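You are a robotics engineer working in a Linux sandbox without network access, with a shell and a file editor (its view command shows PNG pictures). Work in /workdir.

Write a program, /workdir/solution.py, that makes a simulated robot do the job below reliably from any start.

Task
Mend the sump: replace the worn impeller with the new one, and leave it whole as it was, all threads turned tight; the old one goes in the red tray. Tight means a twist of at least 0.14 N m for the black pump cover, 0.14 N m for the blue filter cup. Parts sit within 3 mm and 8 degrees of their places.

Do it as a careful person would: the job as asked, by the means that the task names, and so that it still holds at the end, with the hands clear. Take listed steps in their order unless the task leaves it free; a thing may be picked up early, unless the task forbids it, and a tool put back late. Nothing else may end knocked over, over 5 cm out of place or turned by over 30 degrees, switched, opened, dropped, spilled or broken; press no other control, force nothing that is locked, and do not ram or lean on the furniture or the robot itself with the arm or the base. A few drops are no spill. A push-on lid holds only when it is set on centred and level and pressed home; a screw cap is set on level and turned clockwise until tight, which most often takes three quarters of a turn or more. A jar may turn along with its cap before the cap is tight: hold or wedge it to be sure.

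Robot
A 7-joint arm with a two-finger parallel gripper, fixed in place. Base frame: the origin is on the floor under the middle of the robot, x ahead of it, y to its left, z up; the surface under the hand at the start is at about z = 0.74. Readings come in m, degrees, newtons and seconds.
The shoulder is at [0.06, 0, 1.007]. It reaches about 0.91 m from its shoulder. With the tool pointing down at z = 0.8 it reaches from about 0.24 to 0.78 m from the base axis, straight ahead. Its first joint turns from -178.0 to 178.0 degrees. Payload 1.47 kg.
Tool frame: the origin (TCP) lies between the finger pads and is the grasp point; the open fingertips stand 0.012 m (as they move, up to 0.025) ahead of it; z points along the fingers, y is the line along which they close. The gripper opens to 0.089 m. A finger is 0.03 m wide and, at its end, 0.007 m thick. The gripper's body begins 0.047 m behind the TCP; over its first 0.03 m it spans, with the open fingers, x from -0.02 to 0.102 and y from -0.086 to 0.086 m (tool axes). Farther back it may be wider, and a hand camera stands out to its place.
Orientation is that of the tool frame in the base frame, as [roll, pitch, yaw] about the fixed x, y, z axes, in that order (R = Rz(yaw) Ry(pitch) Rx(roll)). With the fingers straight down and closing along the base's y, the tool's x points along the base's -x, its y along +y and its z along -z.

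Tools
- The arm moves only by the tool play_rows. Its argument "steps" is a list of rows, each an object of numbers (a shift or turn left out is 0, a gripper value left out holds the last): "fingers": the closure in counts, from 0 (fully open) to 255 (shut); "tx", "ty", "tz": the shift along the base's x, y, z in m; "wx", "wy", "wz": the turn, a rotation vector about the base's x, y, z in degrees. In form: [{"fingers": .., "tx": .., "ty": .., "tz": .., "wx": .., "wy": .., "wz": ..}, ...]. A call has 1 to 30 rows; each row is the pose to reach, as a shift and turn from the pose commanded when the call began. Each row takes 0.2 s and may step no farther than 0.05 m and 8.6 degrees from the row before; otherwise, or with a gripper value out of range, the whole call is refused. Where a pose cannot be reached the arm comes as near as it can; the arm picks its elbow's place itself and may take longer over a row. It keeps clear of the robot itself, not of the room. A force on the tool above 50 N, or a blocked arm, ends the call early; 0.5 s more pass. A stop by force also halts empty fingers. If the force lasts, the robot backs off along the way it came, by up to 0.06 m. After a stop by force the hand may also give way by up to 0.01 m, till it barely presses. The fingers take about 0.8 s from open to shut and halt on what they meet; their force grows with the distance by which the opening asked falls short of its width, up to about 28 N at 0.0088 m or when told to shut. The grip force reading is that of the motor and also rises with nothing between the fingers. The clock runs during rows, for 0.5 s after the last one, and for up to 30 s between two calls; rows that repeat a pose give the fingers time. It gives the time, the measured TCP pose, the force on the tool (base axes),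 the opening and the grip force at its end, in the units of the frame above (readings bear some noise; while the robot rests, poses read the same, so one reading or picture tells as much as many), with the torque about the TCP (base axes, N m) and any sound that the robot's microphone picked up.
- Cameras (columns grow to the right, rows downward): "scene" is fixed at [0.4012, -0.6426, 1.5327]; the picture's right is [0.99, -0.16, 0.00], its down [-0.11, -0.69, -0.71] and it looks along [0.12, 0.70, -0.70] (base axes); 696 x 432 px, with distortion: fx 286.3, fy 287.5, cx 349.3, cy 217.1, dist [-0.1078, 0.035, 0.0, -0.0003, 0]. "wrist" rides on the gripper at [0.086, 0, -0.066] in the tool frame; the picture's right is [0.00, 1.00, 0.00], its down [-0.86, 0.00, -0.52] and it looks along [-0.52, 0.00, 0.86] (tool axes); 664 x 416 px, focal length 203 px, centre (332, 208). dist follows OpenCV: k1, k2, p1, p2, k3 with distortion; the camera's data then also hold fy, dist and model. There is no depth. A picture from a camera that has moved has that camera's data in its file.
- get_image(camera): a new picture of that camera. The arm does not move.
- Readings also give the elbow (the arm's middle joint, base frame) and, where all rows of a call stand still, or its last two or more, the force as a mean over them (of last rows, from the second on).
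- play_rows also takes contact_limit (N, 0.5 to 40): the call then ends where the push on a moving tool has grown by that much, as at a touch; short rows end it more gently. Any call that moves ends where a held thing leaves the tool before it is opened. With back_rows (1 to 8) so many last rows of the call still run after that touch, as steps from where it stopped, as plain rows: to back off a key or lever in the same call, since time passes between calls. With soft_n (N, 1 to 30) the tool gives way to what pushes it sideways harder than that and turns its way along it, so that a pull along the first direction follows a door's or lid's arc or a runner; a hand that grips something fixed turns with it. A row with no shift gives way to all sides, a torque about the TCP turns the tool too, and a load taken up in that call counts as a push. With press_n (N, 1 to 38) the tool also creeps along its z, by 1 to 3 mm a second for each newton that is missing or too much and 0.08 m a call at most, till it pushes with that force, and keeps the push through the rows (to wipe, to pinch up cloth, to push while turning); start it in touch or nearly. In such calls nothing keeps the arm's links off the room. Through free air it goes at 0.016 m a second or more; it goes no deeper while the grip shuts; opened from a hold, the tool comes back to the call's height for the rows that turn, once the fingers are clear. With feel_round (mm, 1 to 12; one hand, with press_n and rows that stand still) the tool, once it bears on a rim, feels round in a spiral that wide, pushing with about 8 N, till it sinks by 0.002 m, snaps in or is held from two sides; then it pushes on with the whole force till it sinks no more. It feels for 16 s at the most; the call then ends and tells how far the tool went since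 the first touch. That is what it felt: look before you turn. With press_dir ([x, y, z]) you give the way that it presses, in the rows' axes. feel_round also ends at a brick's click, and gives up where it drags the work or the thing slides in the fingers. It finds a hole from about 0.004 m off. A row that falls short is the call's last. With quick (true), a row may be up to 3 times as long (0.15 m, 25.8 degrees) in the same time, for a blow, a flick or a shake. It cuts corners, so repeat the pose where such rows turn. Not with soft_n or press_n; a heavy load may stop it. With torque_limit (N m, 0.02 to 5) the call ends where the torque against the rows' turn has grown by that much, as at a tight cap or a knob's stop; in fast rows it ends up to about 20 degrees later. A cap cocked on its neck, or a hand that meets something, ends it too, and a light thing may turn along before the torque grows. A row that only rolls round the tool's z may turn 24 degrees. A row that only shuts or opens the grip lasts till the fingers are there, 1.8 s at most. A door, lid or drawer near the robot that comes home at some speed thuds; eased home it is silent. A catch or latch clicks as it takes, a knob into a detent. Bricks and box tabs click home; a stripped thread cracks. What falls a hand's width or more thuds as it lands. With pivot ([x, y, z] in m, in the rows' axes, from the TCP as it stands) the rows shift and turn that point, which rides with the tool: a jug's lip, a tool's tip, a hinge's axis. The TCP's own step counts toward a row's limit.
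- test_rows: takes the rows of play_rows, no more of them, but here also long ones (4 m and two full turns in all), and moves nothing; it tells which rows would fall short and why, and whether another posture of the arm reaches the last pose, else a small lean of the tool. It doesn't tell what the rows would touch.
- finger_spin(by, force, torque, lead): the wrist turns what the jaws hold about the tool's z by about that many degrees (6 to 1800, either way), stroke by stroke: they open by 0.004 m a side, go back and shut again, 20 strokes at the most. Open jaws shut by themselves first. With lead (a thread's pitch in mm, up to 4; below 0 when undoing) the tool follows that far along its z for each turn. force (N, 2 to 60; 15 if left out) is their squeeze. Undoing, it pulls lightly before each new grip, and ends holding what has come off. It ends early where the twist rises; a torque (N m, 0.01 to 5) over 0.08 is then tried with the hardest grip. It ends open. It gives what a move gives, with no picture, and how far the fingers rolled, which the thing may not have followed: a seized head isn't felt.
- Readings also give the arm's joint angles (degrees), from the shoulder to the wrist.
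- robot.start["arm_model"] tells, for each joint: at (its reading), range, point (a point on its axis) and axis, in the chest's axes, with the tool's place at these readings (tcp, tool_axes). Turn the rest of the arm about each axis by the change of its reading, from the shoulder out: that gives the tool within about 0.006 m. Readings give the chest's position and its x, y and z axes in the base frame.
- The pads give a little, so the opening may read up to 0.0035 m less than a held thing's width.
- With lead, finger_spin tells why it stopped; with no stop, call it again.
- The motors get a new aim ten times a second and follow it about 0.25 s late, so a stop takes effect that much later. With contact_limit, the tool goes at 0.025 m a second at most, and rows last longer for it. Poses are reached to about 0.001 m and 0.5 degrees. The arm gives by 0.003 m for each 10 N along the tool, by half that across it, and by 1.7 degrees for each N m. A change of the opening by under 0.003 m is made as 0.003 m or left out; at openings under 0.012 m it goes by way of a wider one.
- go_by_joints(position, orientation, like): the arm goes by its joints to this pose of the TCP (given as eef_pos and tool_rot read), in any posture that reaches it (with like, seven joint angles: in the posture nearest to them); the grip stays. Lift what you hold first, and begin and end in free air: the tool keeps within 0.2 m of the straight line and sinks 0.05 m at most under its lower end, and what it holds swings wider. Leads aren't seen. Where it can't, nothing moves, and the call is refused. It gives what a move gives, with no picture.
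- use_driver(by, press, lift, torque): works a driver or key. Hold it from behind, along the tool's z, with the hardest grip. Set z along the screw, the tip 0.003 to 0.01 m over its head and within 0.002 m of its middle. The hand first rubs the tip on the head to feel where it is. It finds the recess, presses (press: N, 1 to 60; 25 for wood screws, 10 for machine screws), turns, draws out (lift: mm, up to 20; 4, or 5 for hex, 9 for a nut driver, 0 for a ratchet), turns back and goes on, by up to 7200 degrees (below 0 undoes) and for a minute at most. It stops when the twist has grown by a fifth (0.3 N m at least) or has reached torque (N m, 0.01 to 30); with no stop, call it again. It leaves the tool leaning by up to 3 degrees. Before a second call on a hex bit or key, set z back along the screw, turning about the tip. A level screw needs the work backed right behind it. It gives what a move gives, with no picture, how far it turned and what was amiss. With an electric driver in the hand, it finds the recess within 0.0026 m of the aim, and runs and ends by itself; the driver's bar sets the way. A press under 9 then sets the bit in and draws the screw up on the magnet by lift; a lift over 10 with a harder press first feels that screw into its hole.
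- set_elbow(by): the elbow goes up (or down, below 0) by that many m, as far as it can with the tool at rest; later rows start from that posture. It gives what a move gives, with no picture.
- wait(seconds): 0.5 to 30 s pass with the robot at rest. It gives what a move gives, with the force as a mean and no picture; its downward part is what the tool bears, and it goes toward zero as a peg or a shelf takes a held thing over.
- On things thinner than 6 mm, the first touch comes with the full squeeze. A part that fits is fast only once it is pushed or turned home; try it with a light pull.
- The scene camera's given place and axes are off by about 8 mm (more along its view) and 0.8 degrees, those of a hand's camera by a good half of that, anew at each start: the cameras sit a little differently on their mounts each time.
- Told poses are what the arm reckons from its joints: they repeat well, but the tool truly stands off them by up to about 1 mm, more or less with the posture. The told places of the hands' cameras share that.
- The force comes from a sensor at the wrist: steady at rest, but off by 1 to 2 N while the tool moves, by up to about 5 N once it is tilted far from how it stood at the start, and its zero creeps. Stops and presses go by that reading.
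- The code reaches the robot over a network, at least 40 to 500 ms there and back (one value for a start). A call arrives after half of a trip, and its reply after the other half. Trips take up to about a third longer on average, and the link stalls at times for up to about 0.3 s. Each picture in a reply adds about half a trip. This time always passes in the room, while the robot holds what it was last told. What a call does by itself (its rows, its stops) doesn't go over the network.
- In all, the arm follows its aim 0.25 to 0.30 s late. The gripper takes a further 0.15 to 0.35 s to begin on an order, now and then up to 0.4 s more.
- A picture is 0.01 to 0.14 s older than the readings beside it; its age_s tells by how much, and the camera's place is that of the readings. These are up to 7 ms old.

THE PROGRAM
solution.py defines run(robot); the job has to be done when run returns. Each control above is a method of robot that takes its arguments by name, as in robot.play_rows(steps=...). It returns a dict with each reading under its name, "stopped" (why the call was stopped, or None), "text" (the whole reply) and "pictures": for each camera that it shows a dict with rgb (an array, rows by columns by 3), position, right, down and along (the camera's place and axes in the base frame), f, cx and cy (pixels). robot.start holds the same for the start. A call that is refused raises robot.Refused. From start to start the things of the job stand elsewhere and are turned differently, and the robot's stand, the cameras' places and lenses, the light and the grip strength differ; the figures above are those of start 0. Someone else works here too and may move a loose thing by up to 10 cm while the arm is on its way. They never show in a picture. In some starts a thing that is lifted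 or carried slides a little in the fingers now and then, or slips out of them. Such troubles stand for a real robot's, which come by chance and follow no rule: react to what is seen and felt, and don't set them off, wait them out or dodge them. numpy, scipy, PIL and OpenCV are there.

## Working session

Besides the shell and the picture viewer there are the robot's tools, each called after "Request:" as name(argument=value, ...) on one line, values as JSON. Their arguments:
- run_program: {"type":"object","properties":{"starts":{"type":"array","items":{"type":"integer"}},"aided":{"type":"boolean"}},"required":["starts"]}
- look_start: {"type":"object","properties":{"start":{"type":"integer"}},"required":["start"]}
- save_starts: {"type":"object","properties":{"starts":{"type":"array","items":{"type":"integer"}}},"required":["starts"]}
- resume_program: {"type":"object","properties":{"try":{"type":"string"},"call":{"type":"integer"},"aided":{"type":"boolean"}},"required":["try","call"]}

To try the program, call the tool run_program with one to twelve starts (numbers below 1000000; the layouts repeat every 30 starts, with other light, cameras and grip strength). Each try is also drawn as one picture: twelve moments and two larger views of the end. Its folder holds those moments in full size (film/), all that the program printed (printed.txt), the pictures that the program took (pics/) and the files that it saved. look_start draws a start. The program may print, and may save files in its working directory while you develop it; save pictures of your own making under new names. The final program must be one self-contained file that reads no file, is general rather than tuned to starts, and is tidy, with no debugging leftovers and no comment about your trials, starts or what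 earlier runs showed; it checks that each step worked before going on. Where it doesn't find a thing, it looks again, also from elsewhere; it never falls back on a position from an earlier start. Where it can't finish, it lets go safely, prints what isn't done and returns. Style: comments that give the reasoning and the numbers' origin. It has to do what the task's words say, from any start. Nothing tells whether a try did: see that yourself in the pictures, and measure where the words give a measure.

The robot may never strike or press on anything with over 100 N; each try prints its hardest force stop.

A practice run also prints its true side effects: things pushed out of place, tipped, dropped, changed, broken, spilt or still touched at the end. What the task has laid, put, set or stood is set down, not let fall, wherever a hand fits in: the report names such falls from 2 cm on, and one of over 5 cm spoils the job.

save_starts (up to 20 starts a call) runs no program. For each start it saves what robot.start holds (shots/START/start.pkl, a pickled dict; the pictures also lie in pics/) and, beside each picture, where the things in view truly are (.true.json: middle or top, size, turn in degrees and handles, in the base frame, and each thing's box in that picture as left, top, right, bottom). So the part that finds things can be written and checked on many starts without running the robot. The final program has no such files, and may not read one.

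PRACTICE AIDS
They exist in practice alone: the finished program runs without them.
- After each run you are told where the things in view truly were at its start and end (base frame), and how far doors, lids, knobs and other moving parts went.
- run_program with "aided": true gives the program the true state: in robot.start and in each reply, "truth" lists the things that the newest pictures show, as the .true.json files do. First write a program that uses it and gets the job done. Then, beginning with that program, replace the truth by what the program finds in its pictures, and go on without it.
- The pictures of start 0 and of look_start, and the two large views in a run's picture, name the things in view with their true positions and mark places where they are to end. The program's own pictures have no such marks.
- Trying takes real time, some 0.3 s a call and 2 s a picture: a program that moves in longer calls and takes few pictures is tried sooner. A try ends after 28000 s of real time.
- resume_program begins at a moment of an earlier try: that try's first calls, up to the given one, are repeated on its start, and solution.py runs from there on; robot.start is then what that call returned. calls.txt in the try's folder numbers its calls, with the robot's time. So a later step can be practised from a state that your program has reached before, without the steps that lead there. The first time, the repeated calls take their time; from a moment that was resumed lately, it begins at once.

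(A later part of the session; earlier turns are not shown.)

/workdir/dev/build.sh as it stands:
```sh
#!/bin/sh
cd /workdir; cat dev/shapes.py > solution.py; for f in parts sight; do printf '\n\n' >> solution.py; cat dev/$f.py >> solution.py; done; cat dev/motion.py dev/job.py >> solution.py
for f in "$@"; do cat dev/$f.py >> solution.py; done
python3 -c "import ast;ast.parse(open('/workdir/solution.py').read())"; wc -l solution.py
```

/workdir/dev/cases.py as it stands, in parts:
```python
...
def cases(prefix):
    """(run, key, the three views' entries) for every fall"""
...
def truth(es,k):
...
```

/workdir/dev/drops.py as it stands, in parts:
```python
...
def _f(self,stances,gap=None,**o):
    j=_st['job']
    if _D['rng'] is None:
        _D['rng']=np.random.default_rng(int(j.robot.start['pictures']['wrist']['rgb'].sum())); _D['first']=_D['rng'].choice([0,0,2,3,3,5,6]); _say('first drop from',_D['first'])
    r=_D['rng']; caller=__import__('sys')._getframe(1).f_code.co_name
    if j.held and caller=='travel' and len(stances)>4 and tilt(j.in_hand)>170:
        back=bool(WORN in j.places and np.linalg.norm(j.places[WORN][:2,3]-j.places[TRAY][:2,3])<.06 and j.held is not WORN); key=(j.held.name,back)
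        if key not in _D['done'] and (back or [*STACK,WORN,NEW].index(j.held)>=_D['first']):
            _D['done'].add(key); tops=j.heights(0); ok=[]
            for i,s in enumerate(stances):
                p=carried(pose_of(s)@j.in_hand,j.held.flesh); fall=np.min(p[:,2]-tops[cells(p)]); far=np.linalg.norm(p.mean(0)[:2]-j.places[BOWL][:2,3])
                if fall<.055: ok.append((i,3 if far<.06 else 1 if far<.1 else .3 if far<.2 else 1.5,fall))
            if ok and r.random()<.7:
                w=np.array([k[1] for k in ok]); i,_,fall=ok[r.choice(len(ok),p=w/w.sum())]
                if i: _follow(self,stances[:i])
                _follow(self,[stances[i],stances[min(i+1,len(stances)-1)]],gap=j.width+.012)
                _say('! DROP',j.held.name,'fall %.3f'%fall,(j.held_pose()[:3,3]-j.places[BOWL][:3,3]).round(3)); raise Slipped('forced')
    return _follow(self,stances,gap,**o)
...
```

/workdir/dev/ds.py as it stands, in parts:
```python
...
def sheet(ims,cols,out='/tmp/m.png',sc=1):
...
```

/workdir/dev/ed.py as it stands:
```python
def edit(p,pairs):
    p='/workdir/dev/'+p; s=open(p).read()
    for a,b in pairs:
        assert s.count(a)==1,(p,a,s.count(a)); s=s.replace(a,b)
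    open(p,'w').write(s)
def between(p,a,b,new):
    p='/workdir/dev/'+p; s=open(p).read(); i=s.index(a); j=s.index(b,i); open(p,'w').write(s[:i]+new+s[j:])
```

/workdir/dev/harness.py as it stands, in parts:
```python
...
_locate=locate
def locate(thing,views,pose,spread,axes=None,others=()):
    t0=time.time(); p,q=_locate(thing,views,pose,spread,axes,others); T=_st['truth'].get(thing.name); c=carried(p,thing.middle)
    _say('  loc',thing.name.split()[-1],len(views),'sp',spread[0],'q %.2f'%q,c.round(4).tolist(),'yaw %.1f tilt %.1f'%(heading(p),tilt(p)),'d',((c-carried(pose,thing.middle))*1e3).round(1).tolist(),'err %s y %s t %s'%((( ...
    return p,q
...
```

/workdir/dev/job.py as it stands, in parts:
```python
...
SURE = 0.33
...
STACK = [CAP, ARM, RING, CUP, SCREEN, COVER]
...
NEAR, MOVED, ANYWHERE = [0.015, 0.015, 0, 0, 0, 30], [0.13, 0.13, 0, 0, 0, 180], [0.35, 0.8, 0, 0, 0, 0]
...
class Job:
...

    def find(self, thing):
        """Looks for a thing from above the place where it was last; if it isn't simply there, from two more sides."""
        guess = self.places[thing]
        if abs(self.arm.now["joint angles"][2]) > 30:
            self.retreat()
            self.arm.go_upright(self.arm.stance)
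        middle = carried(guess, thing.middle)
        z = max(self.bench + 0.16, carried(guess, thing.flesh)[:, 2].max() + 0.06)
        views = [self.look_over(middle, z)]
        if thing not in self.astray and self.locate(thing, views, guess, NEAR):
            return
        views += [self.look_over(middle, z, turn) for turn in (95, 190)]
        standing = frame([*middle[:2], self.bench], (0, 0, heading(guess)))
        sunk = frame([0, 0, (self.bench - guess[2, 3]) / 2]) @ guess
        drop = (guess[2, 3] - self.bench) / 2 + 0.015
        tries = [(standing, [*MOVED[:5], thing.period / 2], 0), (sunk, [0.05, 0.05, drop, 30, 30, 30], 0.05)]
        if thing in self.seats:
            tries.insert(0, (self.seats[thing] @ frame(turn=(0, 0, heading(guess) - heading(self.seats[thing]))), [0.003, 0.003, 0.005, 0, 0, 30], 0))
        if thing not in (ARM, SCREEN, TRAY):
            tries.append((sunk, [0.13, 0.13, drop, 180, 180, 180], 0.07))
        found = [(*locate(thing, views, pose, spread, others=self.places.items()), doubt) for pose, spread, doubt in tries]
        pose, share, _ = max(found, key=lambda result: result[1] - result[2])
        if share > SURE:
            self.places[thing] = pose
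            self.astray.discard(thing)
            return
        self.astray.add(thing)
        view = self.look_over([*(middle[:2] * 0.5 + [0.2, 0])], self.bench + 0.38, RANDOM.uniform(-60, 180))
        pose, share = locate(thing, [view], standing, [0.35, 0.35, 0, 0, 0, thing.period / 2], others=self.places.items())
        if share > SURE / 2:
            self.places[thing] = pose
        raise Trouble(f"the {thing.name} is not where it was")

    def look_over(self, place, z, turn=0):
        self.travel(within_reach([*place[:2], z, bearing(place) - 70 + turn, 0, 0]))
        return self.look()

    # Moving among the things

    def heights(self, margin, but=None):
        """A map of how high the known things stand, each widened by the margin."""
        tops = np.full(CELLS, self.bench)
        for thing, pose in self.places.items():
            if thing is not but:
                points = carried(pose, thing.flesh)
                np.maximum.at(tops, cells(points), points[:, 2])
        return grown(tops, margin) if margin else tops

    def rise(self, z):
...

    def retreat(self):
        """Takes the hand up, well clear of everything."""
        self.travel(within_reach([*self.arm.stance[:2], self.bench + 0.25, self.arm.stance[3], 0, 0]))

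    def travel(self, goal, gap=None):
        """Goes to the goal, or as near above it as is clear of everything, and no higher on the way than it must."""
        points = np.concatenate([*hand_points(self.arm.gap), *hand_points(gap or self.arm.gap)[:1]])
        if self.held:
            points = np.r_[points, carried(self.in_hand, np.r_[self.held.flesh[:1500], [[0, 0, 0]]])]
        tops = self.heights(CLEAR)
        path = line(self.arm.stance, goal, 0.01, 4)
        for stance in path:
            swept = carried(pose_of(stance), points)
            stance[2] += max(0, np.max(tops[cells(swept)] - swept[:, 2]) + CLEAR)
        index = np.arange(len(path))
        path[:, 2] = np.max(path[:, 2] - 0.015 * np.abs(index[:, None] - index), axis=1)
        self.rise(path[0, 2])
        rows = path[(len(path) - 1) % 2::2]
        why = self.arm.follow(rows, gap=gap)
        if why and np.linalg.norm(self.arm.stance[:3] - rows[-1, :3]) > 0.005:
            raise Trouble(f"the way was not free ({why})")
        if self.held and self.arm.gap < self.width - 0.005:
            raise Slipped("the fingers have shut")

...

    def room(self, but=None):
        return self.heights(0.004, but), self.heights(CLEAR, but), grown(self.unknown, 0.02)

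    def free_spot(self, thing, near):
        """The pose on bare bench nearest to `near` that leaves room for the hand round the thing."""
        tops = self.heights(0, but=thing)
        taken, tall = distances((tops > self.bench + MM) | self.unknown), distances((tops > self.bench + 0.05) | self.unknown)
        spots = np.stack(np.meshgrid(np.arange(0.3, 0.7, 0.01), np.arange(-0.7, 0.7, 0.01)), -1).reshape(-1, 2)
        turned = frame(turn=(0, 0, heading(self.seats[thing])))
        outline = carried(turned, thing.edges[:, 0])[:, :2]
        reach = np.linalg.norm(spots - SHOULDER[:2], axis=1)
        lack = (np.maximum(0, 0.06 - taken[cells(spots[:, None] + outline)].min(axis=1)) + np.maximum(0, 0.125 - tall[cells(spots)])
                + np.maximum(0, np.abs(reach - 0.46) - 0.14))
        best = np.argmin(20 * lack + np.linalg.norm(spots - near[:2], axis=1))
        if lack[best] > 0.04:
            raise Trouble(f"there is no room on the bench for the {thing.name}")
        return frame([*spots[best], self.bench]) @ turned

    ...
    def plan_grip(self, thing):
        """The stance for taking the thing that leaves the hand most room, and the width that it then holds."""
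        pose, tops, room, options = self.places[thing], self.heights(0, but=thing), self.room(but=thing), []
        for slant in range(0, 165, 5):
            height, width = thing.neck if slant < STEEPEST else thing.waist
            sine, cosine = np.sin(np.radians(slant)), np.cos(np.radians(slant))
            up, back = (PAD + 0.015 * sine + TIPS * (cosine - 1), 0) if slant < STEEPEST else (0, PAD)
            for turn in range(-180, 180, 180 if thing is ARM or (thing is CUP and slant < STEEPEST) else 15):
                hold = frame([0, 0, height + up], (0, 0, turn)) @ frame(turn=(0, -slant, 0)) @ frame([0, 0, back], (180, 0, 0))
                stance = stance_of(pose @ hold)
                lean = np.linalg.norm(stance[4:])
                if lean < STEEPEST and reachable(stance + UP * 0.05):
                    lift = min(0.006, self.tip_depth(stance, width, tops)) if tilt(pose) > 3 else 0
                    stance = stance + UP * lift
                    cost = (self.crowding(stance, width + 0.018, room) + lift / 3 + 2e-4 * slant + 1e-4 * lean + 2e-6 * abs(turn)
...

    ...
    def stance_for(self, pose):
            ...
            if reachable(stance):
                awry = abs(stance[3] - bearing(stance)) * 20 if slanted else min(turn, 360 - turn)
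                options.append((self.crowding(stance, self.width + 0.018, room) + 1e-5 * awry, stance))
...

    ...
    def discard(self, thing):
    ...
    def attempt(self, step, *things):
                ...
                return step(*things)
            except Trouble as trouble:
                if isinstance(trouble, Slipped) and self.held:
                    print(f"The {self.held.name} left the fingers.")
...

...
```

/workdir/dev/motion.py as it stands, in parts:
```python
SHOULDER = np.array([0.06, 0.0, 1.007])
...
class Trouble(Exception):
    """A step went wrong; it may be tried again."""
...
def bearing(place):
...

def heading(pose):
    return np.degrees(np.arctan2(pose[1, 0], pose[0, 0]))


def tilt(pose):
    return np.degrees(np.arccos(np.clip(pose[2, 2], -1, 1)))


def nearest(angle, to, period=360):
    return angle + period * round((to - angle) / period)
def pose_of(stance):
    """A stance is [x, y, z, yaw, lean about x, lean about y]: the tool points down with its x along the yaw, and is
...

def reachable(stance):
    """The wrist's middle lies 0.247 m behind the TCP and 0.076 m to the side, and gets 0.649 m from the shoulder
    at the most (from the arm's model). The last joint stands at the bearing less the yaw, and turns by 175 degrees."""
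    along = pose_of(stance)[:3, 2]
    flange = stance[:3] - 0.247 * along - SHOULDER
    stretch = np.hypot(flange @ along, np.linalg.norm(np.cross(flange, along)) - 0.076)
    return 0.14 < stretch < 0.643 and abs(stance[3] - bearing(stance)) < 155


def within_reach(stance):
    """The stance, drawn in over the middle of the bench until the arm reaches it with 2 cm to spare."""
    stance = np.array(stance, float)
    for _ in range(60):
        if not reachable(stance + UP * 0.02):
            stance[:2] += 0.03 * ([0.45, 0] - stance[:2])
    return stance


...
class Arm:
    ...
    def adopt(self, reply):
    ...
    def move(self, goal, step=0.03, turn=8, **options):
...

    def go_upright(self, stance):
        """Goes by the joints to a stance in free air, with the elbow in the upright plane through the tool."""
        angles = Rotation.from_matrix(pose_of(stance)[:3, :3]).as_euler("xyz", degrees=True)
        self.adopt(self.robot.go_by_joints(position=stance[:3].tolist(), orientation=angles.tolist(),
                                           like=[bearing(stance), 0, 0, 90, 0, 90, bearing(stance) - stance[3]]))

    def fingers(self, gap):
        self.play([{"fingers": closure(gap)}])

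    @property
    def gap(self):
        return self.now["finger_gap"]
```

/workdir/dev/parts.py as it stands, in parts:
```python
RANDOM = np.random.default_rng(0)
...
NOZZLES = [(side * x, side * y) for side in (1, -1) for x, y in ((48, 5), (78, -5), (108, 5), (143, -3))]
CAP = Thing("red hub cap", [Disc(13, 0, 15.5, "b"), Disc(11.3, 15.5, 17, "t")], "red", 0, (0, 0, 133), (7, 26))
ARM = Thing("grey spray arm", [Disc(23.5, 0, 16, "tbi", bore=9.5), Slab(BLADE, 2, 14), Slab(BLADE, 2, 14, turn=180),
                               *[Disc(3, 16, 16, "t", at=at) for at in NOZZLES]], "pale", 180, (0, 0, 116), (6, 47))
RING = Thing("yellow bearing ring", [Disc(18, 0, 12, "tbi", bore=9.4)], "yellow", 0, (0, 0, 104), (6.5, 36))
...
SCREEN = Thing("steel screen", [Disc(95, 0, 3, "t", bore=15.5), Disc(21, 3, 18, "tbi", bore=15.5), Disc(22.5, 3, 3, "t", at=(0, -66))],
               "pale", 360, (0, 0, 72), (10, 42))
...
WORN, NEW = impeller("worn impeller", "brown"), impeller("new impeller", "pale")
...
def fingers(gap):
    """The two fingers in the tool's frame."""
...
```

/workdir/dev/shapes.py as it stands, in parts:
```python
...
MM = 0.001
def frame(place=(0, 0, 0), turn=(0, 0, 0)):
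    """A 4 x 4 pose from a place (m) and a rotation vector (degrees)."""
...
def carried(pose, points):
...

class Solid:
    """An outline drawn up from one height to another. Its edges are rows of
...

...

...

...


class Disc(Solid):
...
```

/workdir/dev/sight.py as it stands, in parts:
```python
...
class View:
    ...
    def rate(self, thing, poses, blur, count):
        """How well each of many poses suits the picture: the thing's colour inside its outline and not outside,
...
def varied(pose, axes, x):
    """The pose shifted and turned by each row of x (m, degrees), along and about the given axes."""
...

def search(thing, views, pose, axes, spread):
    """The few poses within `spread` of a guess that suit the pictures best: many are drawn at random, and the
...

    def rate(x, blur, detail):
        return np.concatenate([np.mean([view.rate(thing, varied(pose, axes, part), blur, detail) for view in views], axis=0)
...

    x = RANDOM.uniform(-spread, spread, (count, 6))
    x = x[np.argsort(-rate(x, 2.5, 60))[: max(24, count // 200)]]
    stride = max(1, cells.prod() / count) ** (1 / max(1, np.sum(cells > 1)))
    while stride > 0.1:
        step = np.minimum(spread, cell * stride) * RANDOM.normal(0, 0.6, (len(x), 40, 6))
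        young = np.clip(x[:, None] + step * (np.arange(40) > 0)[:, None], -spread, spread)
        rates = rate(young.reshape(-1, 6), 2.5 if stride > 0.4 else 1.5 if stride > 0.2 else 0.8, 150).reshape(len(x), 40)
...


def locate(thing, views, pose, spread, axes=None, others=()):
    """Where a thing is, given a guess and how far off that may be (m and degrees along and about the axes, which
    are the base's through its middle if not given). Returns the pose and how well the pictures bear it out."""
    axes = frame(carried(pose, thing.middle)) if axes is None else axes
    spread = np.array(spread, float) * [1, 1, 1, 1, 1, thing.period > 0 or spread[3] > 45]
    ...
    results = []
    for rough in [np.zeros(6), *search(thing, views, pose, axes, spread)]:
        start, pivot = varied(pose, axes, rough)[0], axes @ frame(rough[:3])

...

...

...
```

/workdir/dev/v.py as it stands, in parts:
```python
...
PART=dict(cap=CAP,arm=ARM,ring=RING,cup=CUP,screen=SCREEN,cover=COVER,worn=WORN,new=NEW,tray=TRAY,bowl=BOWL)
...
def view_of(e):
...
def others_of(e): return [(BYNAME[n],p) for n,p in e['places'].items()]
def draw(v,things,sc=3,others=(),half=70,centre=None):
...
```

View /tmp/m.png

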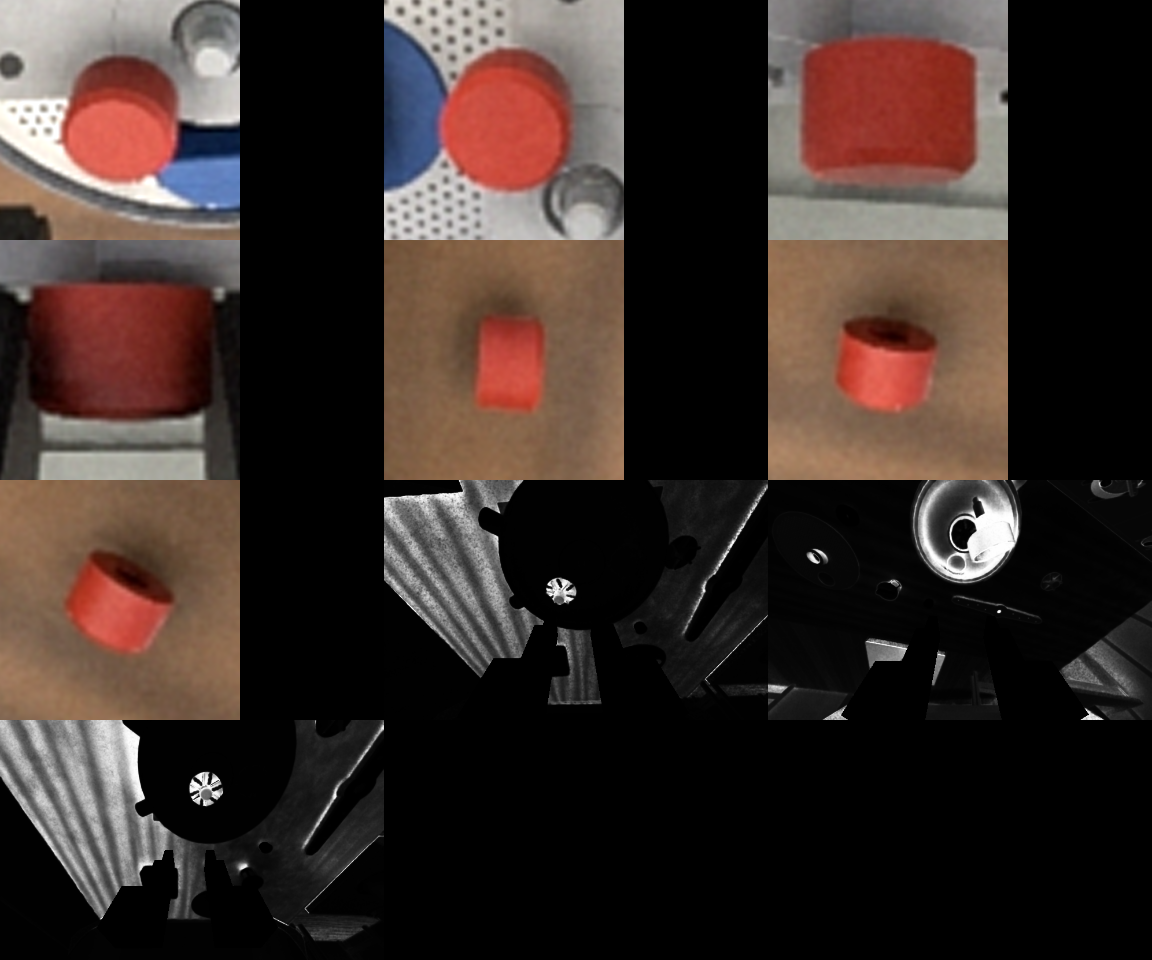

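```bash
cd /workdir; python3 - <<'E'
exec(open('dev/ed.py').read())
edit('parts.py',[('[Disc(13, 0, 15.5, "b"), Disc(11.3','[Disc(13, 0, 15.5, "b"), Disc(5.3, 0, 1, "b"), Disc(11.3')])
between('sight.py','def search(','    def rate(x, blur','''def search(thing, views, pose, axes, spread, drop):
    """The few poses within `spread` of a guess that suit the pictures best: many are drawn at random, and the
    best of them climb by ever smaller random steps while the worse third drops out. drop(points), if given,
    tells how far each set of points would fall, so that only poses which rest on something are drawn."""
    points = carried(np.linalg.inv(axes) @ pose, thing.edges[:, 0])
    levers = np.sqrt(np.sum(points ** 2, axis=1, keepdims=True) - points ** 2).max(axis=0)
    cell = np.r_[[4 * MM] * 3, np.degrees(4 * MM / levers)]
    cells = np.maximum(2 * spread / cell * [1, 1, drop is None, 1, 1, 1], 1)
    count = int(np.clip(cells.prod(), 400, 150000 if drop else 60000))

''')
edit('sight.py',[('''    x = RANDOM.uniform(-spread, spread, (count, 6))
''','''    x = RANDOM.uniform(-spread, spread, (count, 6))
    if drop:
        outline = np.c_[thing.edges[:: len(thing.edges) // 50, 0], np.ones(len(thing.edges))[:: len(thing.edges) // 50]]
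        for part in np.array_split(x, len(x) // 4000 + 1):
            part[:, 2] -= drop((varied(pose, axes, part)[:, :3] @ outline.T).transpose(0, 2, 1))
'''),
("axes=None, others=()):\n    \"\"\"Where a thing is","axes=None, others=(), drop=None):\n    \"\"\"Where a thing is"),
("are the base's through its middle if not given)","pass through its middle, upright and along its heading, if not given)"),
("axes = frame(carried(pose, thing.middle)) if axes is None else axes","axes = frame(carried(pose, thing.middle), (0, 0, heading(pose))) if axes is None else axes"),
("search(thing, views, pose, axes, spread)]","search(thing, views, pose, axes, spread, drop)]"),
])
edit('motion.py',[('''def heading(pose):
    return np.degrees(np.arctan2(pose[1, 0], pose[0, 0]))


def tilt(pose):
    return np.degrees(np.arccos(np.clip(pose[2, 2], -1, 1)))


''','')])
edit('shapes.py',[('''class Solid:''','''def heading(pose):
    return np.degrees(np.arctan2(pose[1, 0], pose[0, 0]))


def tilt(pose):
    return np.degrees(np.arccos(np.clip(pose[2, 2], -1, 1)))


class Solid:''')])
between('motion.py','def reachable(','def within_reach(','''def reachable(stance):
    """From the arm's model: the wrist's middle lies 0.247 m behind the TCP and 0.076 m to the side; the upper arm is
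    0.298 m long and the forearm 0.351 m, with its axis 13 degrees below the line from elbow to wrist. The last joint
    stands at about the bearing less the yaw and turns by 175 degrees. A tool that comes into line with the forearm
    flips the wrist over, so it may not lean outward that far."""
    along = pose_of(stance)[:3, 2]
    flange = stance[:3] - 0.247 * along - SHOULDER
    stretch = np.hypot(flange @ along, np.linalg.norm(np.cross(flange, along)) - 0.076)
    if not 0.14 < stretch < 0.643 or abs(stance[3] - bearing(stance)) > 155 - 0.6 * np.linalg.norm(stance[4:]):
        return False
    reach = np.linalg.norm(flange[:2])
    forearm = np.arctan2(flange[2], reach - 0.076) - np.arccos((0.351 ** 2 + stretch ** 2 - 0.298 ** 2) / (2 * 0.351 * stretch))
    return np.degrees(np.arctan2(along[:2] @ flange[:2] / reach, -along[2]) - forearm) + 13 < 80


''')
between('motion.py','    def go_upright(self','    def fingers(self, gap):','''    def go_upright(self, stance):
        """Goes by the joints to a stance in free air, with the elbow in the upright plane through the tool."""
        angles = Rotation.from_matrix(pose_of(stance)[:3, :3]).as_euler("xyz", degrees=True)
        try:
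            self.adopt(self.robot.go_by_joints(position=stance[:3].tolist(), orientation=angles.tolist(),
                                               like=[bearing(stance), 0, 0, 90, 0, 90, bearing(stance) - stance[3]]))
        except self.robot.Refused:
            self.adopt(self.robot.set_elbow(by=0.3))

    @property
    def twisted(self):
        return abs(self.now["joint angles"][2]) > 30 or abs(self.now["joint angles"][4]) > 100

''')
between('job.py','    def find(self, thing):','    def look_over(','''    def find(self, thing):
        """Looks for a thing from above the place where it was last. If it isn't simply there, looks from three sides,
        and then from higher up."""
        if self.arm.twisted:
            self.retreat()
            self.arm.go_upright(self.arm.stance)
        for _ in range(3):
            guess = self.places[thing]
            middle = carried(guess, thing.middle)
            z = max(self.bench + 0.16, carried(guess, thing.flesh)[:, 2].max() + 0.06)
            views = [self.look_over(middle, z)]
            if thing not in self.astray and self.locate(thing, views, guess, NEAR):
                return
            self.astray.add(thing)
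            views += [self.look_over(middle, z, turn) for turn in (95, 190)]
            pose, share = self.whereabouts(thing, views, 0.13)
            if share > SURE:
                self.places[thing] = pose
                if np.linalg.norm(carried(pose, thing.middle)[:2] - middle[:2]) < 0.05 or tilt(pose) < 1e-3:
                    self.astray.discard(thing)
                    return
            else:
                views = [self.look_over(middle[:2] / 2 + [0.2, 0], self.bench + 0.36, turn) for turn in RANDOM.uniform(-60, 60) + np.array([0, 130])]
                pose, share = self.whereabouts(thing, views, 0.35)
                if share > 0.7 * SURE:
                    self.places[thing] = pose
        raise Trouble(f"the {thing.name} is not to be found")

    def whereabouts(self, thing, views, within):
        """The likeliest pose of a thing that was moved or has fallen, and how well the pictures bear it out."""
        guess, tops = self.places[thing], self.heights(0, but=(thing, ARM))
        standing = frame([*carried(guess, thing.middle)[:2], self.bench], (0, 0, heading(guess)))

        def drop(points):
            return np.min(points[..., 2] - tops[cells(points)], axis=-1)

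        tries = [(0, standing, [within, within, 0, 0, 0, thing.period / 2], None)]
        if thing in self.seats:
            seated = self.seats[thing] @ frame(turn=(0, 0, heading(guess) - heading(self.seats[thing])))
            tries += [(0, seated, [0.003, 0.003, 0.005, 0, 0, 30], None),
                      (0.05, standing, [within, within, 0.2, 45, 45, 30], drop),
                      (0.05, frame([0, 0, -0.015]) @ seated, [0.05, 0.05, 0.04, 25, 25, 30], None)]
            if thing is not SCREEN:
                tries.append((0.07, standing, [within, within, 0.2, 180, *((25, 45) if thing is ARM else (180, 180))], drop))
        best = (-1, guess, 0)
        for doubt, pose, spread, falls in tries:
            if best[0] < 0.55 or (thing is CAP and doubt > 0.06):
                pose, share = locate(thing, views, pose, spread, others=self.places.items(), drop=falls)
                best = max(best, (share - doubt, pose, share), key=lambda result: result[0])
        if thing is RING and tilt(best[1]) > 90:
            return best[1] @ frame(2 * RING.middle, (180, 0, 0)), best[2]
        return best[1:]

''')
between('job.py','    def retreat(self):','    def travel(self','''    def retreat(self):
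        """Takes the hand up, well clear of everything."""
        self.rise(self.bench + 0.19)
        self.arm.move(within_reach([*self.arm.stance[:2], self.bench + 0.25, self.arm.stance[3], 0, 0]))

''')
edit('job.py',[("def heights(self, margin, but=None):","def heights(self, margin, but=()):"),("if thing is not but:","if thing not in but:"),
("def room(self, but=None):","def room(self, but=()):"),("tops = self.heights(0, but=thing)\n        taken","tops = self.heights(0)\n        taken"),
("self.heights(0, but=thing), self.room(but=thing), []","self.heights(0, but=[thing]), self.room(but=[thing]), []"),
("awry = abs(stance[3] - bearing(stance)) * 20 if slanted else min(turn, 360 - turn)","awry = abs(abs(stance[3] - bearing(stance)) - 90) * 3 if slanted else min(turn, 360 - turn)"),
('''            self.astray.add(thing)
            raise Trouble(f"the {thing.name} does not sit right")''','''            self.astray.add(thing)
            raise Trouble(f"the {thing.name} does not sit right")'''),
("            except Trouble as trouble:\n                if isinstance","            except (Trouble, self.robot.Refused) as trouble:\n                if isinstance"),
])
edit('harness.py',[("def locate(thing,views,pose,spread,axes=None,others=()):","def locate(thing,views,pose,spread,axes=None,others=(),drop=None):"),("_locate(thing,views,pose,spread,axes,others)","_locate(thing,views,pose,spread,axes,others,drop)")])
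E
cat > dev/t6.py <<'E'
import os; os.environ['OPENBLAS_NUM_THREADS']='1'
exec(open('/workdir/dev/cases.py').read())
import time,sys
cv2.setNumThreads(1)
def job_of(e):
    j=Job.__new__(Job); j.bench=e['bench']; j.places=dict(others_of(e)); S=e['places']['sump']; j.seats={t:S@t.seat for t in (*STACK,WORN,NEW)}; return j
if __name__=='__main__':
  for i,(r,k,es) in enumerate(sum([cases(p) for p in sys.argv[2:]],[])):
    if i%2!=int(sys.argv[1]): continue
    t=truth(es,k); T=PART[k]; t0=time.time()
    if t is None: continue
    p,q=job_of(es[0]).whereabouts(T,[view_of(e) for e in es],.13); err=np.linalg.norm(carried(p,T.middle)-t['centre'])*1e3
    print(i,r[-7:],k,'tilt',t['tilt'],'%.0f q %.2f err %.1f %.0fs'%(tilt(p),q,err,time.time()-t0),'' if err<4 and abs(tilt(p)-t['tilt'])<7 else '<<<<',flush=True)
E
(python3 dev/t6.py 0 026 > /tmp/a0 & python3 dev/t6.py 1 026 > /tmp/a1; wait); sort -n /tmp/a0 /tmp/a1
```

```text
0 start10 worn tilt 0 0 q 0.60 err 0.8 2s 
1 start10 new tilt 180 180 q 0.80 err 0.6 14s 
2 start11 screen tilt 0 0 q 0.83 err 0.6 3s 
3 start11 worn tilt 14 13 q 0.55 err 0.5 14s 
4 start11 new tilt 0 0 q 0.68 err 1.3 7s 
5 start11 cover tilt 36 36 q 0.66 err 1.2 6s 
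6 start11 screen tilt 0 0 q 0.78 err 0.9 3s 
7 start11 cup tilt 80 74 q 0.51 err 2.7 17s 
8 start11 cup tilt 80 79 q 0.49 err 1.2 15s 
9 start11 ring tilt 0 0 q 0.72 err 1.4 1s 
10 start11 arm tilt 0 0 q 0.64 err 0.9 3s 
11 start11 cap tilt 2 2 q 0.70 err 1.1 13s 
12 start12 cup tilt 80 76 q 0.46 err 0.4 21s 
13 _start3 cap tilt 0 0 q 0.71 err 1.9 7s 
14 _start3 arm tilt 90 82 q 0.44 err 8.4 20s <<<<
15 _start4 cup tilt 0 0 q 0.70 err 1.2 2s 
16 _start4 screen tilt 27 27 q 0.80 err 1.1 10s 
17 _start4 cover tilt 119 120 q 0.55 err 2.4 17s 
18 _start6 cap tilt 0 0 q 0.69 err 0.5 6s 
19 _start6 arm tilt 0 54 q 0.32 err 224.5 22s <<<<
20 _start6 cover tilt 109 74 q 0.26 err 73.8 16s <<<<
21 _start8 ring tilt 0 1 q 0.68 err 1.0 6s 
22 _start8 cup tilt 0 0 q 0.71 err 0.5 3s 
23 _start8 screen tilt 0 0 q 0.83 err 0.6 3s 
24 _start8 cover tilt 0 0 q 0.70 err 0.8 1s 
25 _start8 worn tilt 7 8 q 0.51 err 0.8 18s 
26 _start9 worn tilt 0 0 q 0.41 err 3.0 18s 
27 _start9 cover tilt 116 106 q 0.26 err 354.3 17s <<<<
```

```bash
cd /workdir; python3 - <<'E'
exec(open('dev/ed.py').read())
between('job.py','        if thing is RING and tilt(best[1]) > 90:','    def look_over(','''        score, pose, share = best
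        if tilt(pose) > 1e-3:
            better, more = locate(thing, views, pose, [0.012] * 3 + [10, 10, thing.period / 2], pose @ frame(thing.middle), self.places.items())
            if more > share:
                pose, score = better, score + more - share
        if thing is RING and tilt(pose) > 90:
            pose = pose @ frame(2 * RING.middle, (180, 0, 0))
        return pose, score

''')
edit('job.py',[('''        for _ in range(3):
            guess = self.places[thing]
            middle''','''        last = self.places[thing]
        for _ in range(3):
            guess = self.places[thing]
            middle'''),
('''                views = [self.look_over(middle[:2] / 2 + [0.2, 0], self.bench + 0.36, turn) for turn in RANDOM.uniform(-60, 60) + np.array([0, 130])]
                pose, share = self.whereabouts(thing, views, 0.35)
                if share > 0.7 * SURE:
                    self.places[thing] = pose
''','''                self.places[thing], turn = last, RANDOM.uniform(-60, 60)
                views = [self.look_over(last[:2, 3] / 2 + [0.2, 0], self.bench + 0.36, turn + more) for more in (0, 130)]
                pose, share = self.whereabouts(thing, views, 0.35)
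                if share > 0.7 * SURE:
                    self.places[thing] = pose
        self.places[thing] = last
''')])
edit('drops.py',[("choice([0,0,2,3,3,5,6])","choice([0,0,2,3,5,5,6])")])
E
sh dev/build.sh harness drops
```

```text
1215 solution.py
```

Request:
run_program(starts=[3,4,6,10,12,13], aided=true)

```text
start 3: the program ran to its end; ended at 361 s after 100 calls; force stops 0; side effects: none; picture: runs/027_start3/film.png
truly, at the start (base frame, m): new impeller middle [0.463, -0.126, 0.752], turned -121.0 degrees; steel screen middle [0.65, -0.21, 0.821], turned -90.0 degrees; yellow bearing ring middle [0.65, -0.21, 0.85], turned -90.0 degrees; grey spray arm middle [0.65, -0.21, 0.864], turned -90.0 degrees; black pump cover middle [0.65, -0.21, 0.83], turned -90.0 degrees; blue filter cup middle [0.584, -0.21, 0.805], turned -90.0 degrees; red hub cap middle [0.65, -0.21, 0.882], turned -90.0 degrees; sump tray top [0.76, 0.09, 0.744], turned -90.0 degrees
truly, at the end (base frame, m): new impeller middle [0.463, -0.126, 0.752], turned -121.0 degrees; steel screen middle [0.651, -0.21, 0.821], turned -90.0 degrees; yellow bearing ring middle [0.65, -0.21, 0.85], turned -90.0 degrees; grey spray arm middle [0.621, -0.212, 0.839], turned -89.0 degrees; black pump cover middle [0.65, -0.21, 0.83], turned -90.0 degrees; blue filter cup middle [0.584, -0.21, 0.805], turned -90.0 degrees; red hub cap middle [0.43, -0.27, 0.748], turned -93.0 degrees; red tray middle [0.76, 0.09, 0.752], turned -90.0 degrees
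The red hub cap left the fingers.
The grey spray arm left the fingers.
Trouble: the grey spray arm is out of reach.
Trouble: the grey spray arm is out of reach.
Trouble: the grey spray arm is out of reach.
Trouble: the grey spray arm is out of reach.
Trouble: the grey spray arm is out of reach.
Giving up: the grey spray arm is out of reach. Not done: taking off the grey spray arm; taking off the yellow bearing ring; taking off the blue filter cup; taking off the steel screen; taking off the black pump cover; laying the worn impeller in the red tray; fitting the new impeller; fitting the black pump cover; fitting the steel screen; fitting the blue filter cup; fitting the yellow bearing ring; fitting the grey spray arm; fitting the red hub cap and pressing it home.

start 4: the program ran to its end; ended at 1092 s after 323 calls; force stops 0; side effects: none; picture: runs/027_start4/film.png
truly, at the start (base frame, m): new impeller middle [0.607, -0.344, 0.752], turned 100.0 degrees; steel screen middle [0.65, -0.06, 0.821], turned -90.0 degrees; yellow bearing ring middle [0.65, -0.06, 0.85], turned -90.0 degrees; grey spray arm middle [0.65, -0.06, 0.864], turned -90.0 degrees; black pump cover middle [0.65, -0.06, 0.83], turned -90.0 degrees; blue filter cup middle [0.584, -0.06, 0.805], turned -90.0 degrees; red hub cap middle [0.65, -0.06, 0.882], turned -90.0 degrees; sump tray top [0.76, 0.24, 0.744], turned -90.0 degrees
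truly, at the end (base frame, m): new impeller middle [0.607, -0.344, 0.752], turned 100.0 degrees; yellow bearing ring middle [0.61, 0.162, 0.746], turned -75.0 degrees; grey spray arm middle [0.471, -0.24, 0.748], turned -90.0 degrees; black pump cover middle [0.691, -0.038, 0.807], turned -77.0 degrees; blue filter cup middle [0.461, 0.097, 0.769], turned -87.0 degrees; red hub cap middle [0.431, -0.01, 0.748], turned -90.0 degrees; worn impeller middle [0.65, -0.06, 0.79], turned -90.0 degrees; red tray middle [0.76, 0.24, 0.752], turned -90.0 degrees
The blue filter cup left the fingers.
The steel screen left the fingers.
The black pump cover left the fingers.
Trouble: the black pump cover is not to be found.
Trouble: the black pump cover is not to be found.
Trouble: the black pump cover is not to be found.
Trouble: the black pump cover is not to be found.
Trouble: the black pump cover is not to be found.
Giving up: the black pump cover is not to be found. Not done: taking off the black pump cover; laying the worn impeller in the red tray; fitting the new impeller; fitting the black pump cover; fitting the steel screen; fitting the blue filter cup; fitting the yellow bearing ring; fitting the grey spray arm; fitting the red hub cap and pressing it home.

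start 6: the program ran to its end; ended at 1748 s after 698 calls; force stops 0; side effects: sump clip on the floor; picture: runs/027_start6/film.png
truly, at the start (base frame, m): new impeller middle [0.439, -0.143, 0.752], turned 126.0 degrees; steel screen middle [0.65, -0.16, 0.821], turned -90.0 degrees; yellow bearing ring middle [0.65, -0.16, 0.85], turned -90.0 degrees; grey spray arm middle [0.65, -0.16, 0.864], turned -90.0 degrees; black pump cover middle [0.65, -0.16, 0.83], turned -90.0 degrees; blue filter cup middle [0.584, -0.16, 0.805], turned -90.0 degrees; red hub cap middle [0.65, -0.16, 0.882], turned -90.0 degrees; sump tray top [0.76, 0.14, 0.744], turned -90.0 degrees
truly, at the end (base frame, m): steel screen middle [0.651, -0.161, 0.821], turned -90.0 degrees; yellow bearing ring middle [0.65, -0.16, 0.85], turned -89.0 degrees; grey spray arm middle [0.65, -0.16, 0.864], turned -90.0 degrees; black pump cover middle [0.65, -0.16, 0.83], turned -97.0 degrees; blue filter cup middle [0.584, -0.16, 0.805], turned -92.0 degrees; worn impeller middle [0.761, 0.14, 0.756], turned 9.0 degrees; sump tray top [0.76, 0.14, 0.744], turned -90.0 degrees; red tray middle [0.76, 0.14, 0.752], turned -90.0 degrees
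The worn impeller left the fingers.
The black pump cover left the fingers.
black pump cover: turned by 362 degrees to 0.47 N m
The steel screen left the fingers.
Trouble: the steel screen has moved.
blue filter cup: turned by 362 degrees to 0.48 N m
The yellow bearing ring left the fingers.
The grey spray arm left the fingers.
The red hub cap left the fingers.
Trouble: the red hub cap is out of reach.
Trouble: the red hub cap is not to be found.
Trouble: the red hub cap is not to be found.
Trouble: the red hub cap is out of reach.
Trouble: the red hub cap is out of reach.
Giving up: the red hub cap is out of reach. Not done: fitting the red hub cap and pressing it home.

start 10: the program ran to its end; ended at 574 s after 208 calls; force stops 0; side effects: none; picture: runs/027_start10/film.png
truly, at the start (base frame, m): new impeller middle [0.449, -0.365, 0.752], turned 160.0 degrees; steel screen middle [0.65, -0.31, 0.821], turned -90.0 degrees; yellow bearing ring middle [0.65, -0.31, 0.85], turned -90.0 degrees; grey spray arm middle [0.65, -0.31, 0.864], turned -90.0 degrees; black pump cover middle [0.65, -0.31, 0.83], turned -90.0 degrees; blue filter cup middle [0.584, -0.31, 0.805], turned -90.0 degrees; red hub cap middle [0.65, -0.31, 0.882], turned -90.0 degrees; sump tray top [0.76, -0.01, 0.744], turned -90.0 degrees
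truly, at the end (base frame, m): new impeller middle [0.421, -0.419, 0.752], turned 172.0 degrees; steel screen middle [0.56, 0.12, 0.749], turned -90.0 degrees; yellow bearing ring middle [0.611, -0.09, 0.746], turned -75.0 degrees; grey spray arm middle [0.41, -0.12, 0.748], turned -90.0 degrees; black pump cover middle [0.46, -0.375, 0.767], turned -86.0 degrees; blue filter cup middle [0.421, -0.48, 0.769], turned -89.0 degrees; red hub cap middle [0.511, -0.13, 0.748], turned -90.0 degrees; worn impeller middle [0.65, -0.31, 0.79], turned -90.0 degrees
The black pump cover left the fingers.
Trouble: the fingers met something on their way to the black pump cover.
Trouble: the fingers met something on their way to the black pump cover.
Trouble: the fingers met something on their way to the black pump cover.
Trouble: the fingers met something on their way to the black pump cover.
Trouble: the fingers met something on their way to the black pump cover.
Giving up: the fingers met something on their way to the black pump cover. Not done: taking off the black pump cover; laying the worn impeller in the red tray; fitting the new impeller; fitting the black pump cover; fitting the steel screen; fitting the blue filter cup; fitting the yellow bearing ring; fitting the grey spray arm; fitting the red hub cap and pressing it home.

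start 12: the program ran to its end; ended at 1578 s after 690 calls; force stops 0; side effects: none; picture: runs/027_start12/film.png
truly, at the start (base frame, m): new impeller middle [0.571, -0.378, 0.752], turned 53.0 degrees; steel screen middle [0.65, -0.16, 0.821], turned -90.0 degrees; grey spray arm middle [0.65, -0.16, 0.864], turned -90.0 degrees; black pump cover middle [0.65, -0.16, 0.83], turned -90.0 degrees; blue filter cup middle [0.584, -0.16, 0.805], turned -90.0 degrees; red hub cap middle [0.65, -0.16, 0.882], turned -90.0 degrees; sump tray top [0.76, 0.14, 0.744], turned -90.0 degrees
truly, at the end (base frame, m): steel screen middle [0.651, -0.16, 0.821], turned -90.0 degrees; grey spray arm middle [0.65, -0.161, 0.864], turned -90.0 degrees; blue filter cup middle [0.584, -0.16, 0.805], turned -91.0 degrees; red hub cap middle [0.65, -0.16, 0.882], turned -89.0 degrees; worn impeller middle [0.76, 0.14, 0.756], turned 11.0 degrees; sump tray top [0.76, 0.14, 0.744], turned -90.0 degrees; red tray middle [0.76, 0.14, 0.752], turned -90.0 degrees
The blue filter cup left the fingers.
The steel screen left the fingers.
The black pump cover left the fingers.
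The worn impeller left the fingers.
The new impeller left the fingers.
The black pump cover left the fingers.
black pump cover: turned by 363 degrees to 0.33 N m
The steel screen left the fingers.
The blue filter cup left the fingers.
blue filter cup: turned by 361 degrees to 0.30 N m
The yellow bearing ring left the fingers.
The grey spray arm left the fingers.
The red hub cap left the fingers.
The sump is mended and whole; the worn impeller lies in the red tray.

start 13: the program ran to its end; ended at 672 s after 226 calls; force stops 0; side effects: none; picture: runs/027_start13/film.png
truly, at the start (base frame, m): new impeller middle [0.482, -0.33, 0.752], turned -144.0 degrees; steel screen middle [0.65, -0.26, 0.821], turned -90.0 degrees; yellow bearing ring middle [0.65, -0.26, 0.85], turned -90.0 degrees; grey spray arm middle [0.65, -0.26, 0.864], turned -90.0 degrees; black pump cover middle [0.65, -0.26, 0.83], turned -90.0 degrees; blue filter cup middle [0.584, -0.26, 0.805], turned -90.0 degrees; red hub cap middle [0.65, -0.26, 0.882], turned -90.0 degrees; sump tray top [0.76, 0.04, 0.744], turned -90.0 degrees
truly, at the end (base frame, m): new impeller middle [0.482, -0.33, 0.752], turned -144.0 degrees; steel screen middle [0.459, 0.07, 0.749], turned -90.0 degrees; yellow bearing ring middle [0.599, -0.04, 0.746], turned -75.0 degrees; grey spray arm middle [0.339, -0.26, 0.748], turned -90.0 degrees; black pump cover middle [0.669, -0.286, 0.807], turned -92.0 degrees; blue filter cup middle [0.48, -0.11, 0.769], turned -90.0 degrees; red hub cap middle [0.43, -0.21, 0.748], turned -90.0 degrees; worn impeller middle [0.65, -0.26, 0.79], turned -90.0 degrees; sump tray top [0.76, 0.04, 0.744], turned -90.0 degrees; red tray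 middle [0.76, 0.04, 0.752], turned -90.0 degrees; sump leaflet middle [0.909, -0.593, 0.873], turned -93.0 degrees
The black pump cover left the fingers.
Trouble: the black pump cover is not to be found.
Trouble: the fingers met something on their way to the black pump cover.
Trouble: the fingers met something on their way to the black pump cover.
Trouble: the fingers met something on their way to the black pump cover.
Trouble: the fingers met something on their way to the black pump cover.
Giving up: the fingers met something on their way to the black pump cover. Not done: taking off the black pump cover; laying the worn impeller in the red tray; fitting the new impeller; fitting the black pump cover; fitting the steel screen; fitting the blue filter cup; fitting the yellow bearing ring; fitting the grey spray arm; fitting the red hub cap and pressing it home.
```

```bash
for d in /workdir/runs/027_*; do echo "== $(basename $d)"; grep -h "! DROP\|left the tool; the commanded pose is n \|blocked\|thud\|crack\|50 N\|out of reach," $d/events.txt | cut -c1-150 | head -12; done
```

```text
== 027_start10
[140 309] ! DROP black pump cover fall 0.015 [-0.097 -0.011  0.095]
== 027_start12
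[95 225] ! DROP blue filter cup fall 0.028 [-0.236  0.176  0.026]
[132 313] ! DROP steel screen fall 0.024 [-0.112  0.252  0.039]
[194 472] ! DROP black pump cover fall 0.027 [-0.321 -0.095  0.026]
[234 566] ! DROP worn impeller fall 0.016 [0.09  0.244 0.042]
[273 666] ! DROP new impeller fall 0.015 [-0.066 -0.182  0.02 ]
[319 769] ! DROP black pump cover fall 0.015 [-0.037 -0.013  0.095]
[411 972] ! DROP steel screen fall 0.015 [-0.    -0.     0.158]
[451 1064] ! DROP blue filter cup fall 0.015 [-0.198  0.135  0.017]
[546 1256] ! DROP yellow bearing ring fall 0.026 [-0.    -0.     0.158]
[584 1336] ! DROP grey spray arm fall 0.032 [-0.162 -0.045  0.062]
[637 1453] ! DROP red hub cap fall 0.015 [-0.    -0.     0.158]
== 027_start13
[135 284] ! DROP black pump cover fall 0.015 [-0.056 -0.054  0.095]
== 027_start3
[29 70] ! DROP red hub cap fall 0.015 [-0.016 -0.004  0.158]
[62 144] ! DROP grey spray arm fall 0.015 [-0.046  0.001  0.158]
== 027_start4
[91 194] ! DROP blue filter cup fall 0.045 [-0.148  0.119  0.029]
[125 264] ! DROP steel screen fall 0.015 [-0.048  0.087  0.158]
[191 432] ! DROP black pump cover fall 0.015 [-0.077 -0.016  0.095]
== 027_start6
[160 335] ! DROP worn impeller fall 0.026 [0.007 0.019 0.062]
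[223 476] ! DROP black pump cover fall 0.015 [-0.018  0.034  0.089]
[330 692] ! DROP steel screen fall 0.015 [-0.018 -0.006  0.158]
[480 1002] ! DROP yellow bearing ring fall 0.029 [-0.035  0.152  0.05 ]
[517 1073] ! DROP grey spray arm fall 0.042 [-0.022 -0.028  0.158]
[583 1230] ! DROP red hub cap fall 0.026 [-0.011  0.012  0.158]
[584 1231]     {} None ['heard: thud, thud'] [0.6407, -0.1465, 0.9242] [0.1, 0.7, 0.1]
```

```bash
cd /workdir; grep -A30 "DROP black" runs/027_start4/events.txt | grep loc | head -12 | cut -c1-150; for s in 10 13; do grep -A70 "DROP black" runs/027_start$s/events.txt | grep -B2 -A2 "< plan_grip" | grep -v "> plan" | head -5 | cut -c1-170; done; python3 - <<'E'
exec(open('/workdir/dev/cases.py').read())
ims=[]
for i,(r,k,es) in enumerate(cases('027')):
    t=truth(es,k)
    if t and t['tilt']>2:
        print(i,r,k,t['tilt'],t['centre'])
        if k=='cover':
            for e in es: ims.append(draw(view_of(e),[],sc=1,half=100,centre=t['centre'])); cv2.putText(ims[-1],str(i),(2,14),0,.5,(255,255,0))
sheet(ims,6)
E
```

```text
[200 450]   loc cover 3 sp 0.13 q 0.13 [0.5706, -0.0774, 0.7927] yaw -81.4 tilt 0.0 d [-2.1, -1.1, 0.0] err [-120.4, -39.4, -14.3] y -77.0 t 120 1.5s
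[200 450]   loc cover 3 sp 0.003 q 0.12 [0.6501, -0.0607, 0.8285] yaw -81.4 tilt 0.0 d [0.1, -0.3, -0.2] err [-40.9, -22.7, 21.5] y -77.0 t 120 0.7s
[200 450]   loc cover 3 sp 0.13 q 0.15 [0.5699, -0.0768, 0.7887] yaw -81.4 tilt 1.3 d [-2.8, -0.4, -4.0] err [-121.1, -38.8, -18.3] y -77.0 t 120 9.3s
[200 450]   loc cover 3 sp 0.05 q 0.13 [0.6499, -0.061, 0.8138] yaw -81.4 tilt 0.9 d [-0.2, -0.6, 0.1] err [-41.1, -23.0, 6.8] y -77.0 t 120 6.7s
[200 450]   loc cover 3 sp 0.13 q 0.56 [0.6913, -0.0383, 0.806] yaw 81.9 tilt 121.4 d [118.6, 38.0, 13.3] err [0.3, -0.3, -1.0] y -77.0 t 120 9.7s
[200 450]   loc cover 3 sp 0.012 q 0.55 [0.6915, -0.0383, 0.8057] yaw 81.8 tilt 121.3 d [0.1, -0.0, -0.3] err [0.5, -0.3, -1.3] y -77.0 t 120 0.9s
[207 485]   loc cover 3 sp 0.13 q 0.10 [0.6918, -0.0384, 0.7927] yaw 81.9 tilt 0.0 d [0.4, -0.0, 0.0] err [0.8, -0.4, -14.3] y -77.0 t 120 1.3s
[207 485]   loc cover 3 sp 0.003 q 0.09 [0.6497, -0.0603, 0.8282] yaw 81.9 tilt 0.0 d [-0.3, 0.1, -0.5] err [-41.3, -22.3, 21.2] y -77.0 t 120 0.9s
[207 485]   loc cover 3 sp 0.13 q 0.26 [0.6499, 0.0115, 0.8416] yaw 63.4 tilt 60.9 d [-41.5, 49.8, 48.9] err [-41.1, 49.5, 34.6] y -77.0 t 120 6.6s
[207 485]   loc cover 3 sp 0.05 q 0.09 [0.6505, -0.0603, 0.8149] yaw 81.9 tilt 0.8 d [0.4, 0.1, 1.2] err [-40.5, -22.3, 7.9] y -77.0 t 120 3.2s
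[207 485]   loc cover 3 sp 0.13 q 0.11 [0.6914, -0.0381, 0.7933] yaw 81.9 tilt 0.7 d [0.1, 0.2, 0.6] err [0.4, -0.1, -13.7] y -77.0 t 120 7.1s
[207 485]   loc cover 3 sp 0.012 q 0.27 [0.6497, 0.0115, 0.8416] yaw 63.5 tilt 60.8 d [-0.1, -0.1, 0.1] err [-41.3, 49.5, 34.6] y -77.0 t 120 2.1s
[158 366]   loc cover 3 sp 0.012 q 0.67 [0.4609, -0.3758, 0.7669] yaw 106.2 tilt 116.2 d [-0.0, -0.0, -0.1] err [-1.1, 0.2, -0.1] y -83.0 t 116 1.3s
[158 366] < plan_grip [ 0.4617 -0.3767  0.7887 -6.8496  2.9365  5.9996  0.03  ] 
[160 387]   loc cover 1 sp 0.006 q 0.67 [0.4608, -0.3759, 0.7671] yaw 106.2 tilt 116.3 d [-0.1, -0.1, 0.0] err [-1.2, 0.1, 0.1] y -83.0 t 116 0.8s
[162 392]     {'contact_limit': 3.5} row 11: touch; the commanded pose now lies on the row's line [] [0.4619, -0.3768, 0.831] [-0.2, 0.3, 0.6]
--
[186 522]   loc cover 3 sp 0.012 q 0.56 [0.6704, -0.2861, 0.8076] yaw 138.7 tilt 115.3 d [0.0, 0.0, -0.0] err [1.4, -0.1, 0.6] y -90.0 t 115 0.7s
[186 522] < plan_grip [ 0.6726 -0.2852  0.8294 42.4318 -5.2356  9.2244  0.03  ] 
[188 540]   loc cover 1 sp 0.006 q 0.55 [0.6703, -0.2856, 0.8076] yaw 138.7 tilt 115.3 d [-0.1, 0.5, 0.0] err [1.3, 0.4, 0.6] y -90.0 t 115 0.3s
[190 545]     {'contact_limit': 3.5} row 12: touch; the commanded pose now lies on the row's line [] [0.6719, -0.2852, 0.8706] [-0.4, -0.3, 0.3]
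--
0 027_start10 cover 116 [0.462, -0.376, 0.767]
2 027_start12 screen 7 [0.547, 0.071, 0.761]
11 027_start12 cap 19 [0.649, -0.162, 0.888]
12 027_start13 cover 115 [0.669, -0.286, 0.807]
14 027_start3 arm 90 [0.621, -0.212, 0.839]
16 027_start4 screen 5 [0.565, 0.121, 0.757]
17 027_start4 cover 120 [0.691, -0.038, 0.807]
19 027_start6 cover 51 [0.645, -0.15, 0.851]
20 027_start6 screen 5 [0.378, -0.234, 0.758]
23 027_start6 cap 180 [0.16, 0.241, 0.008]
```

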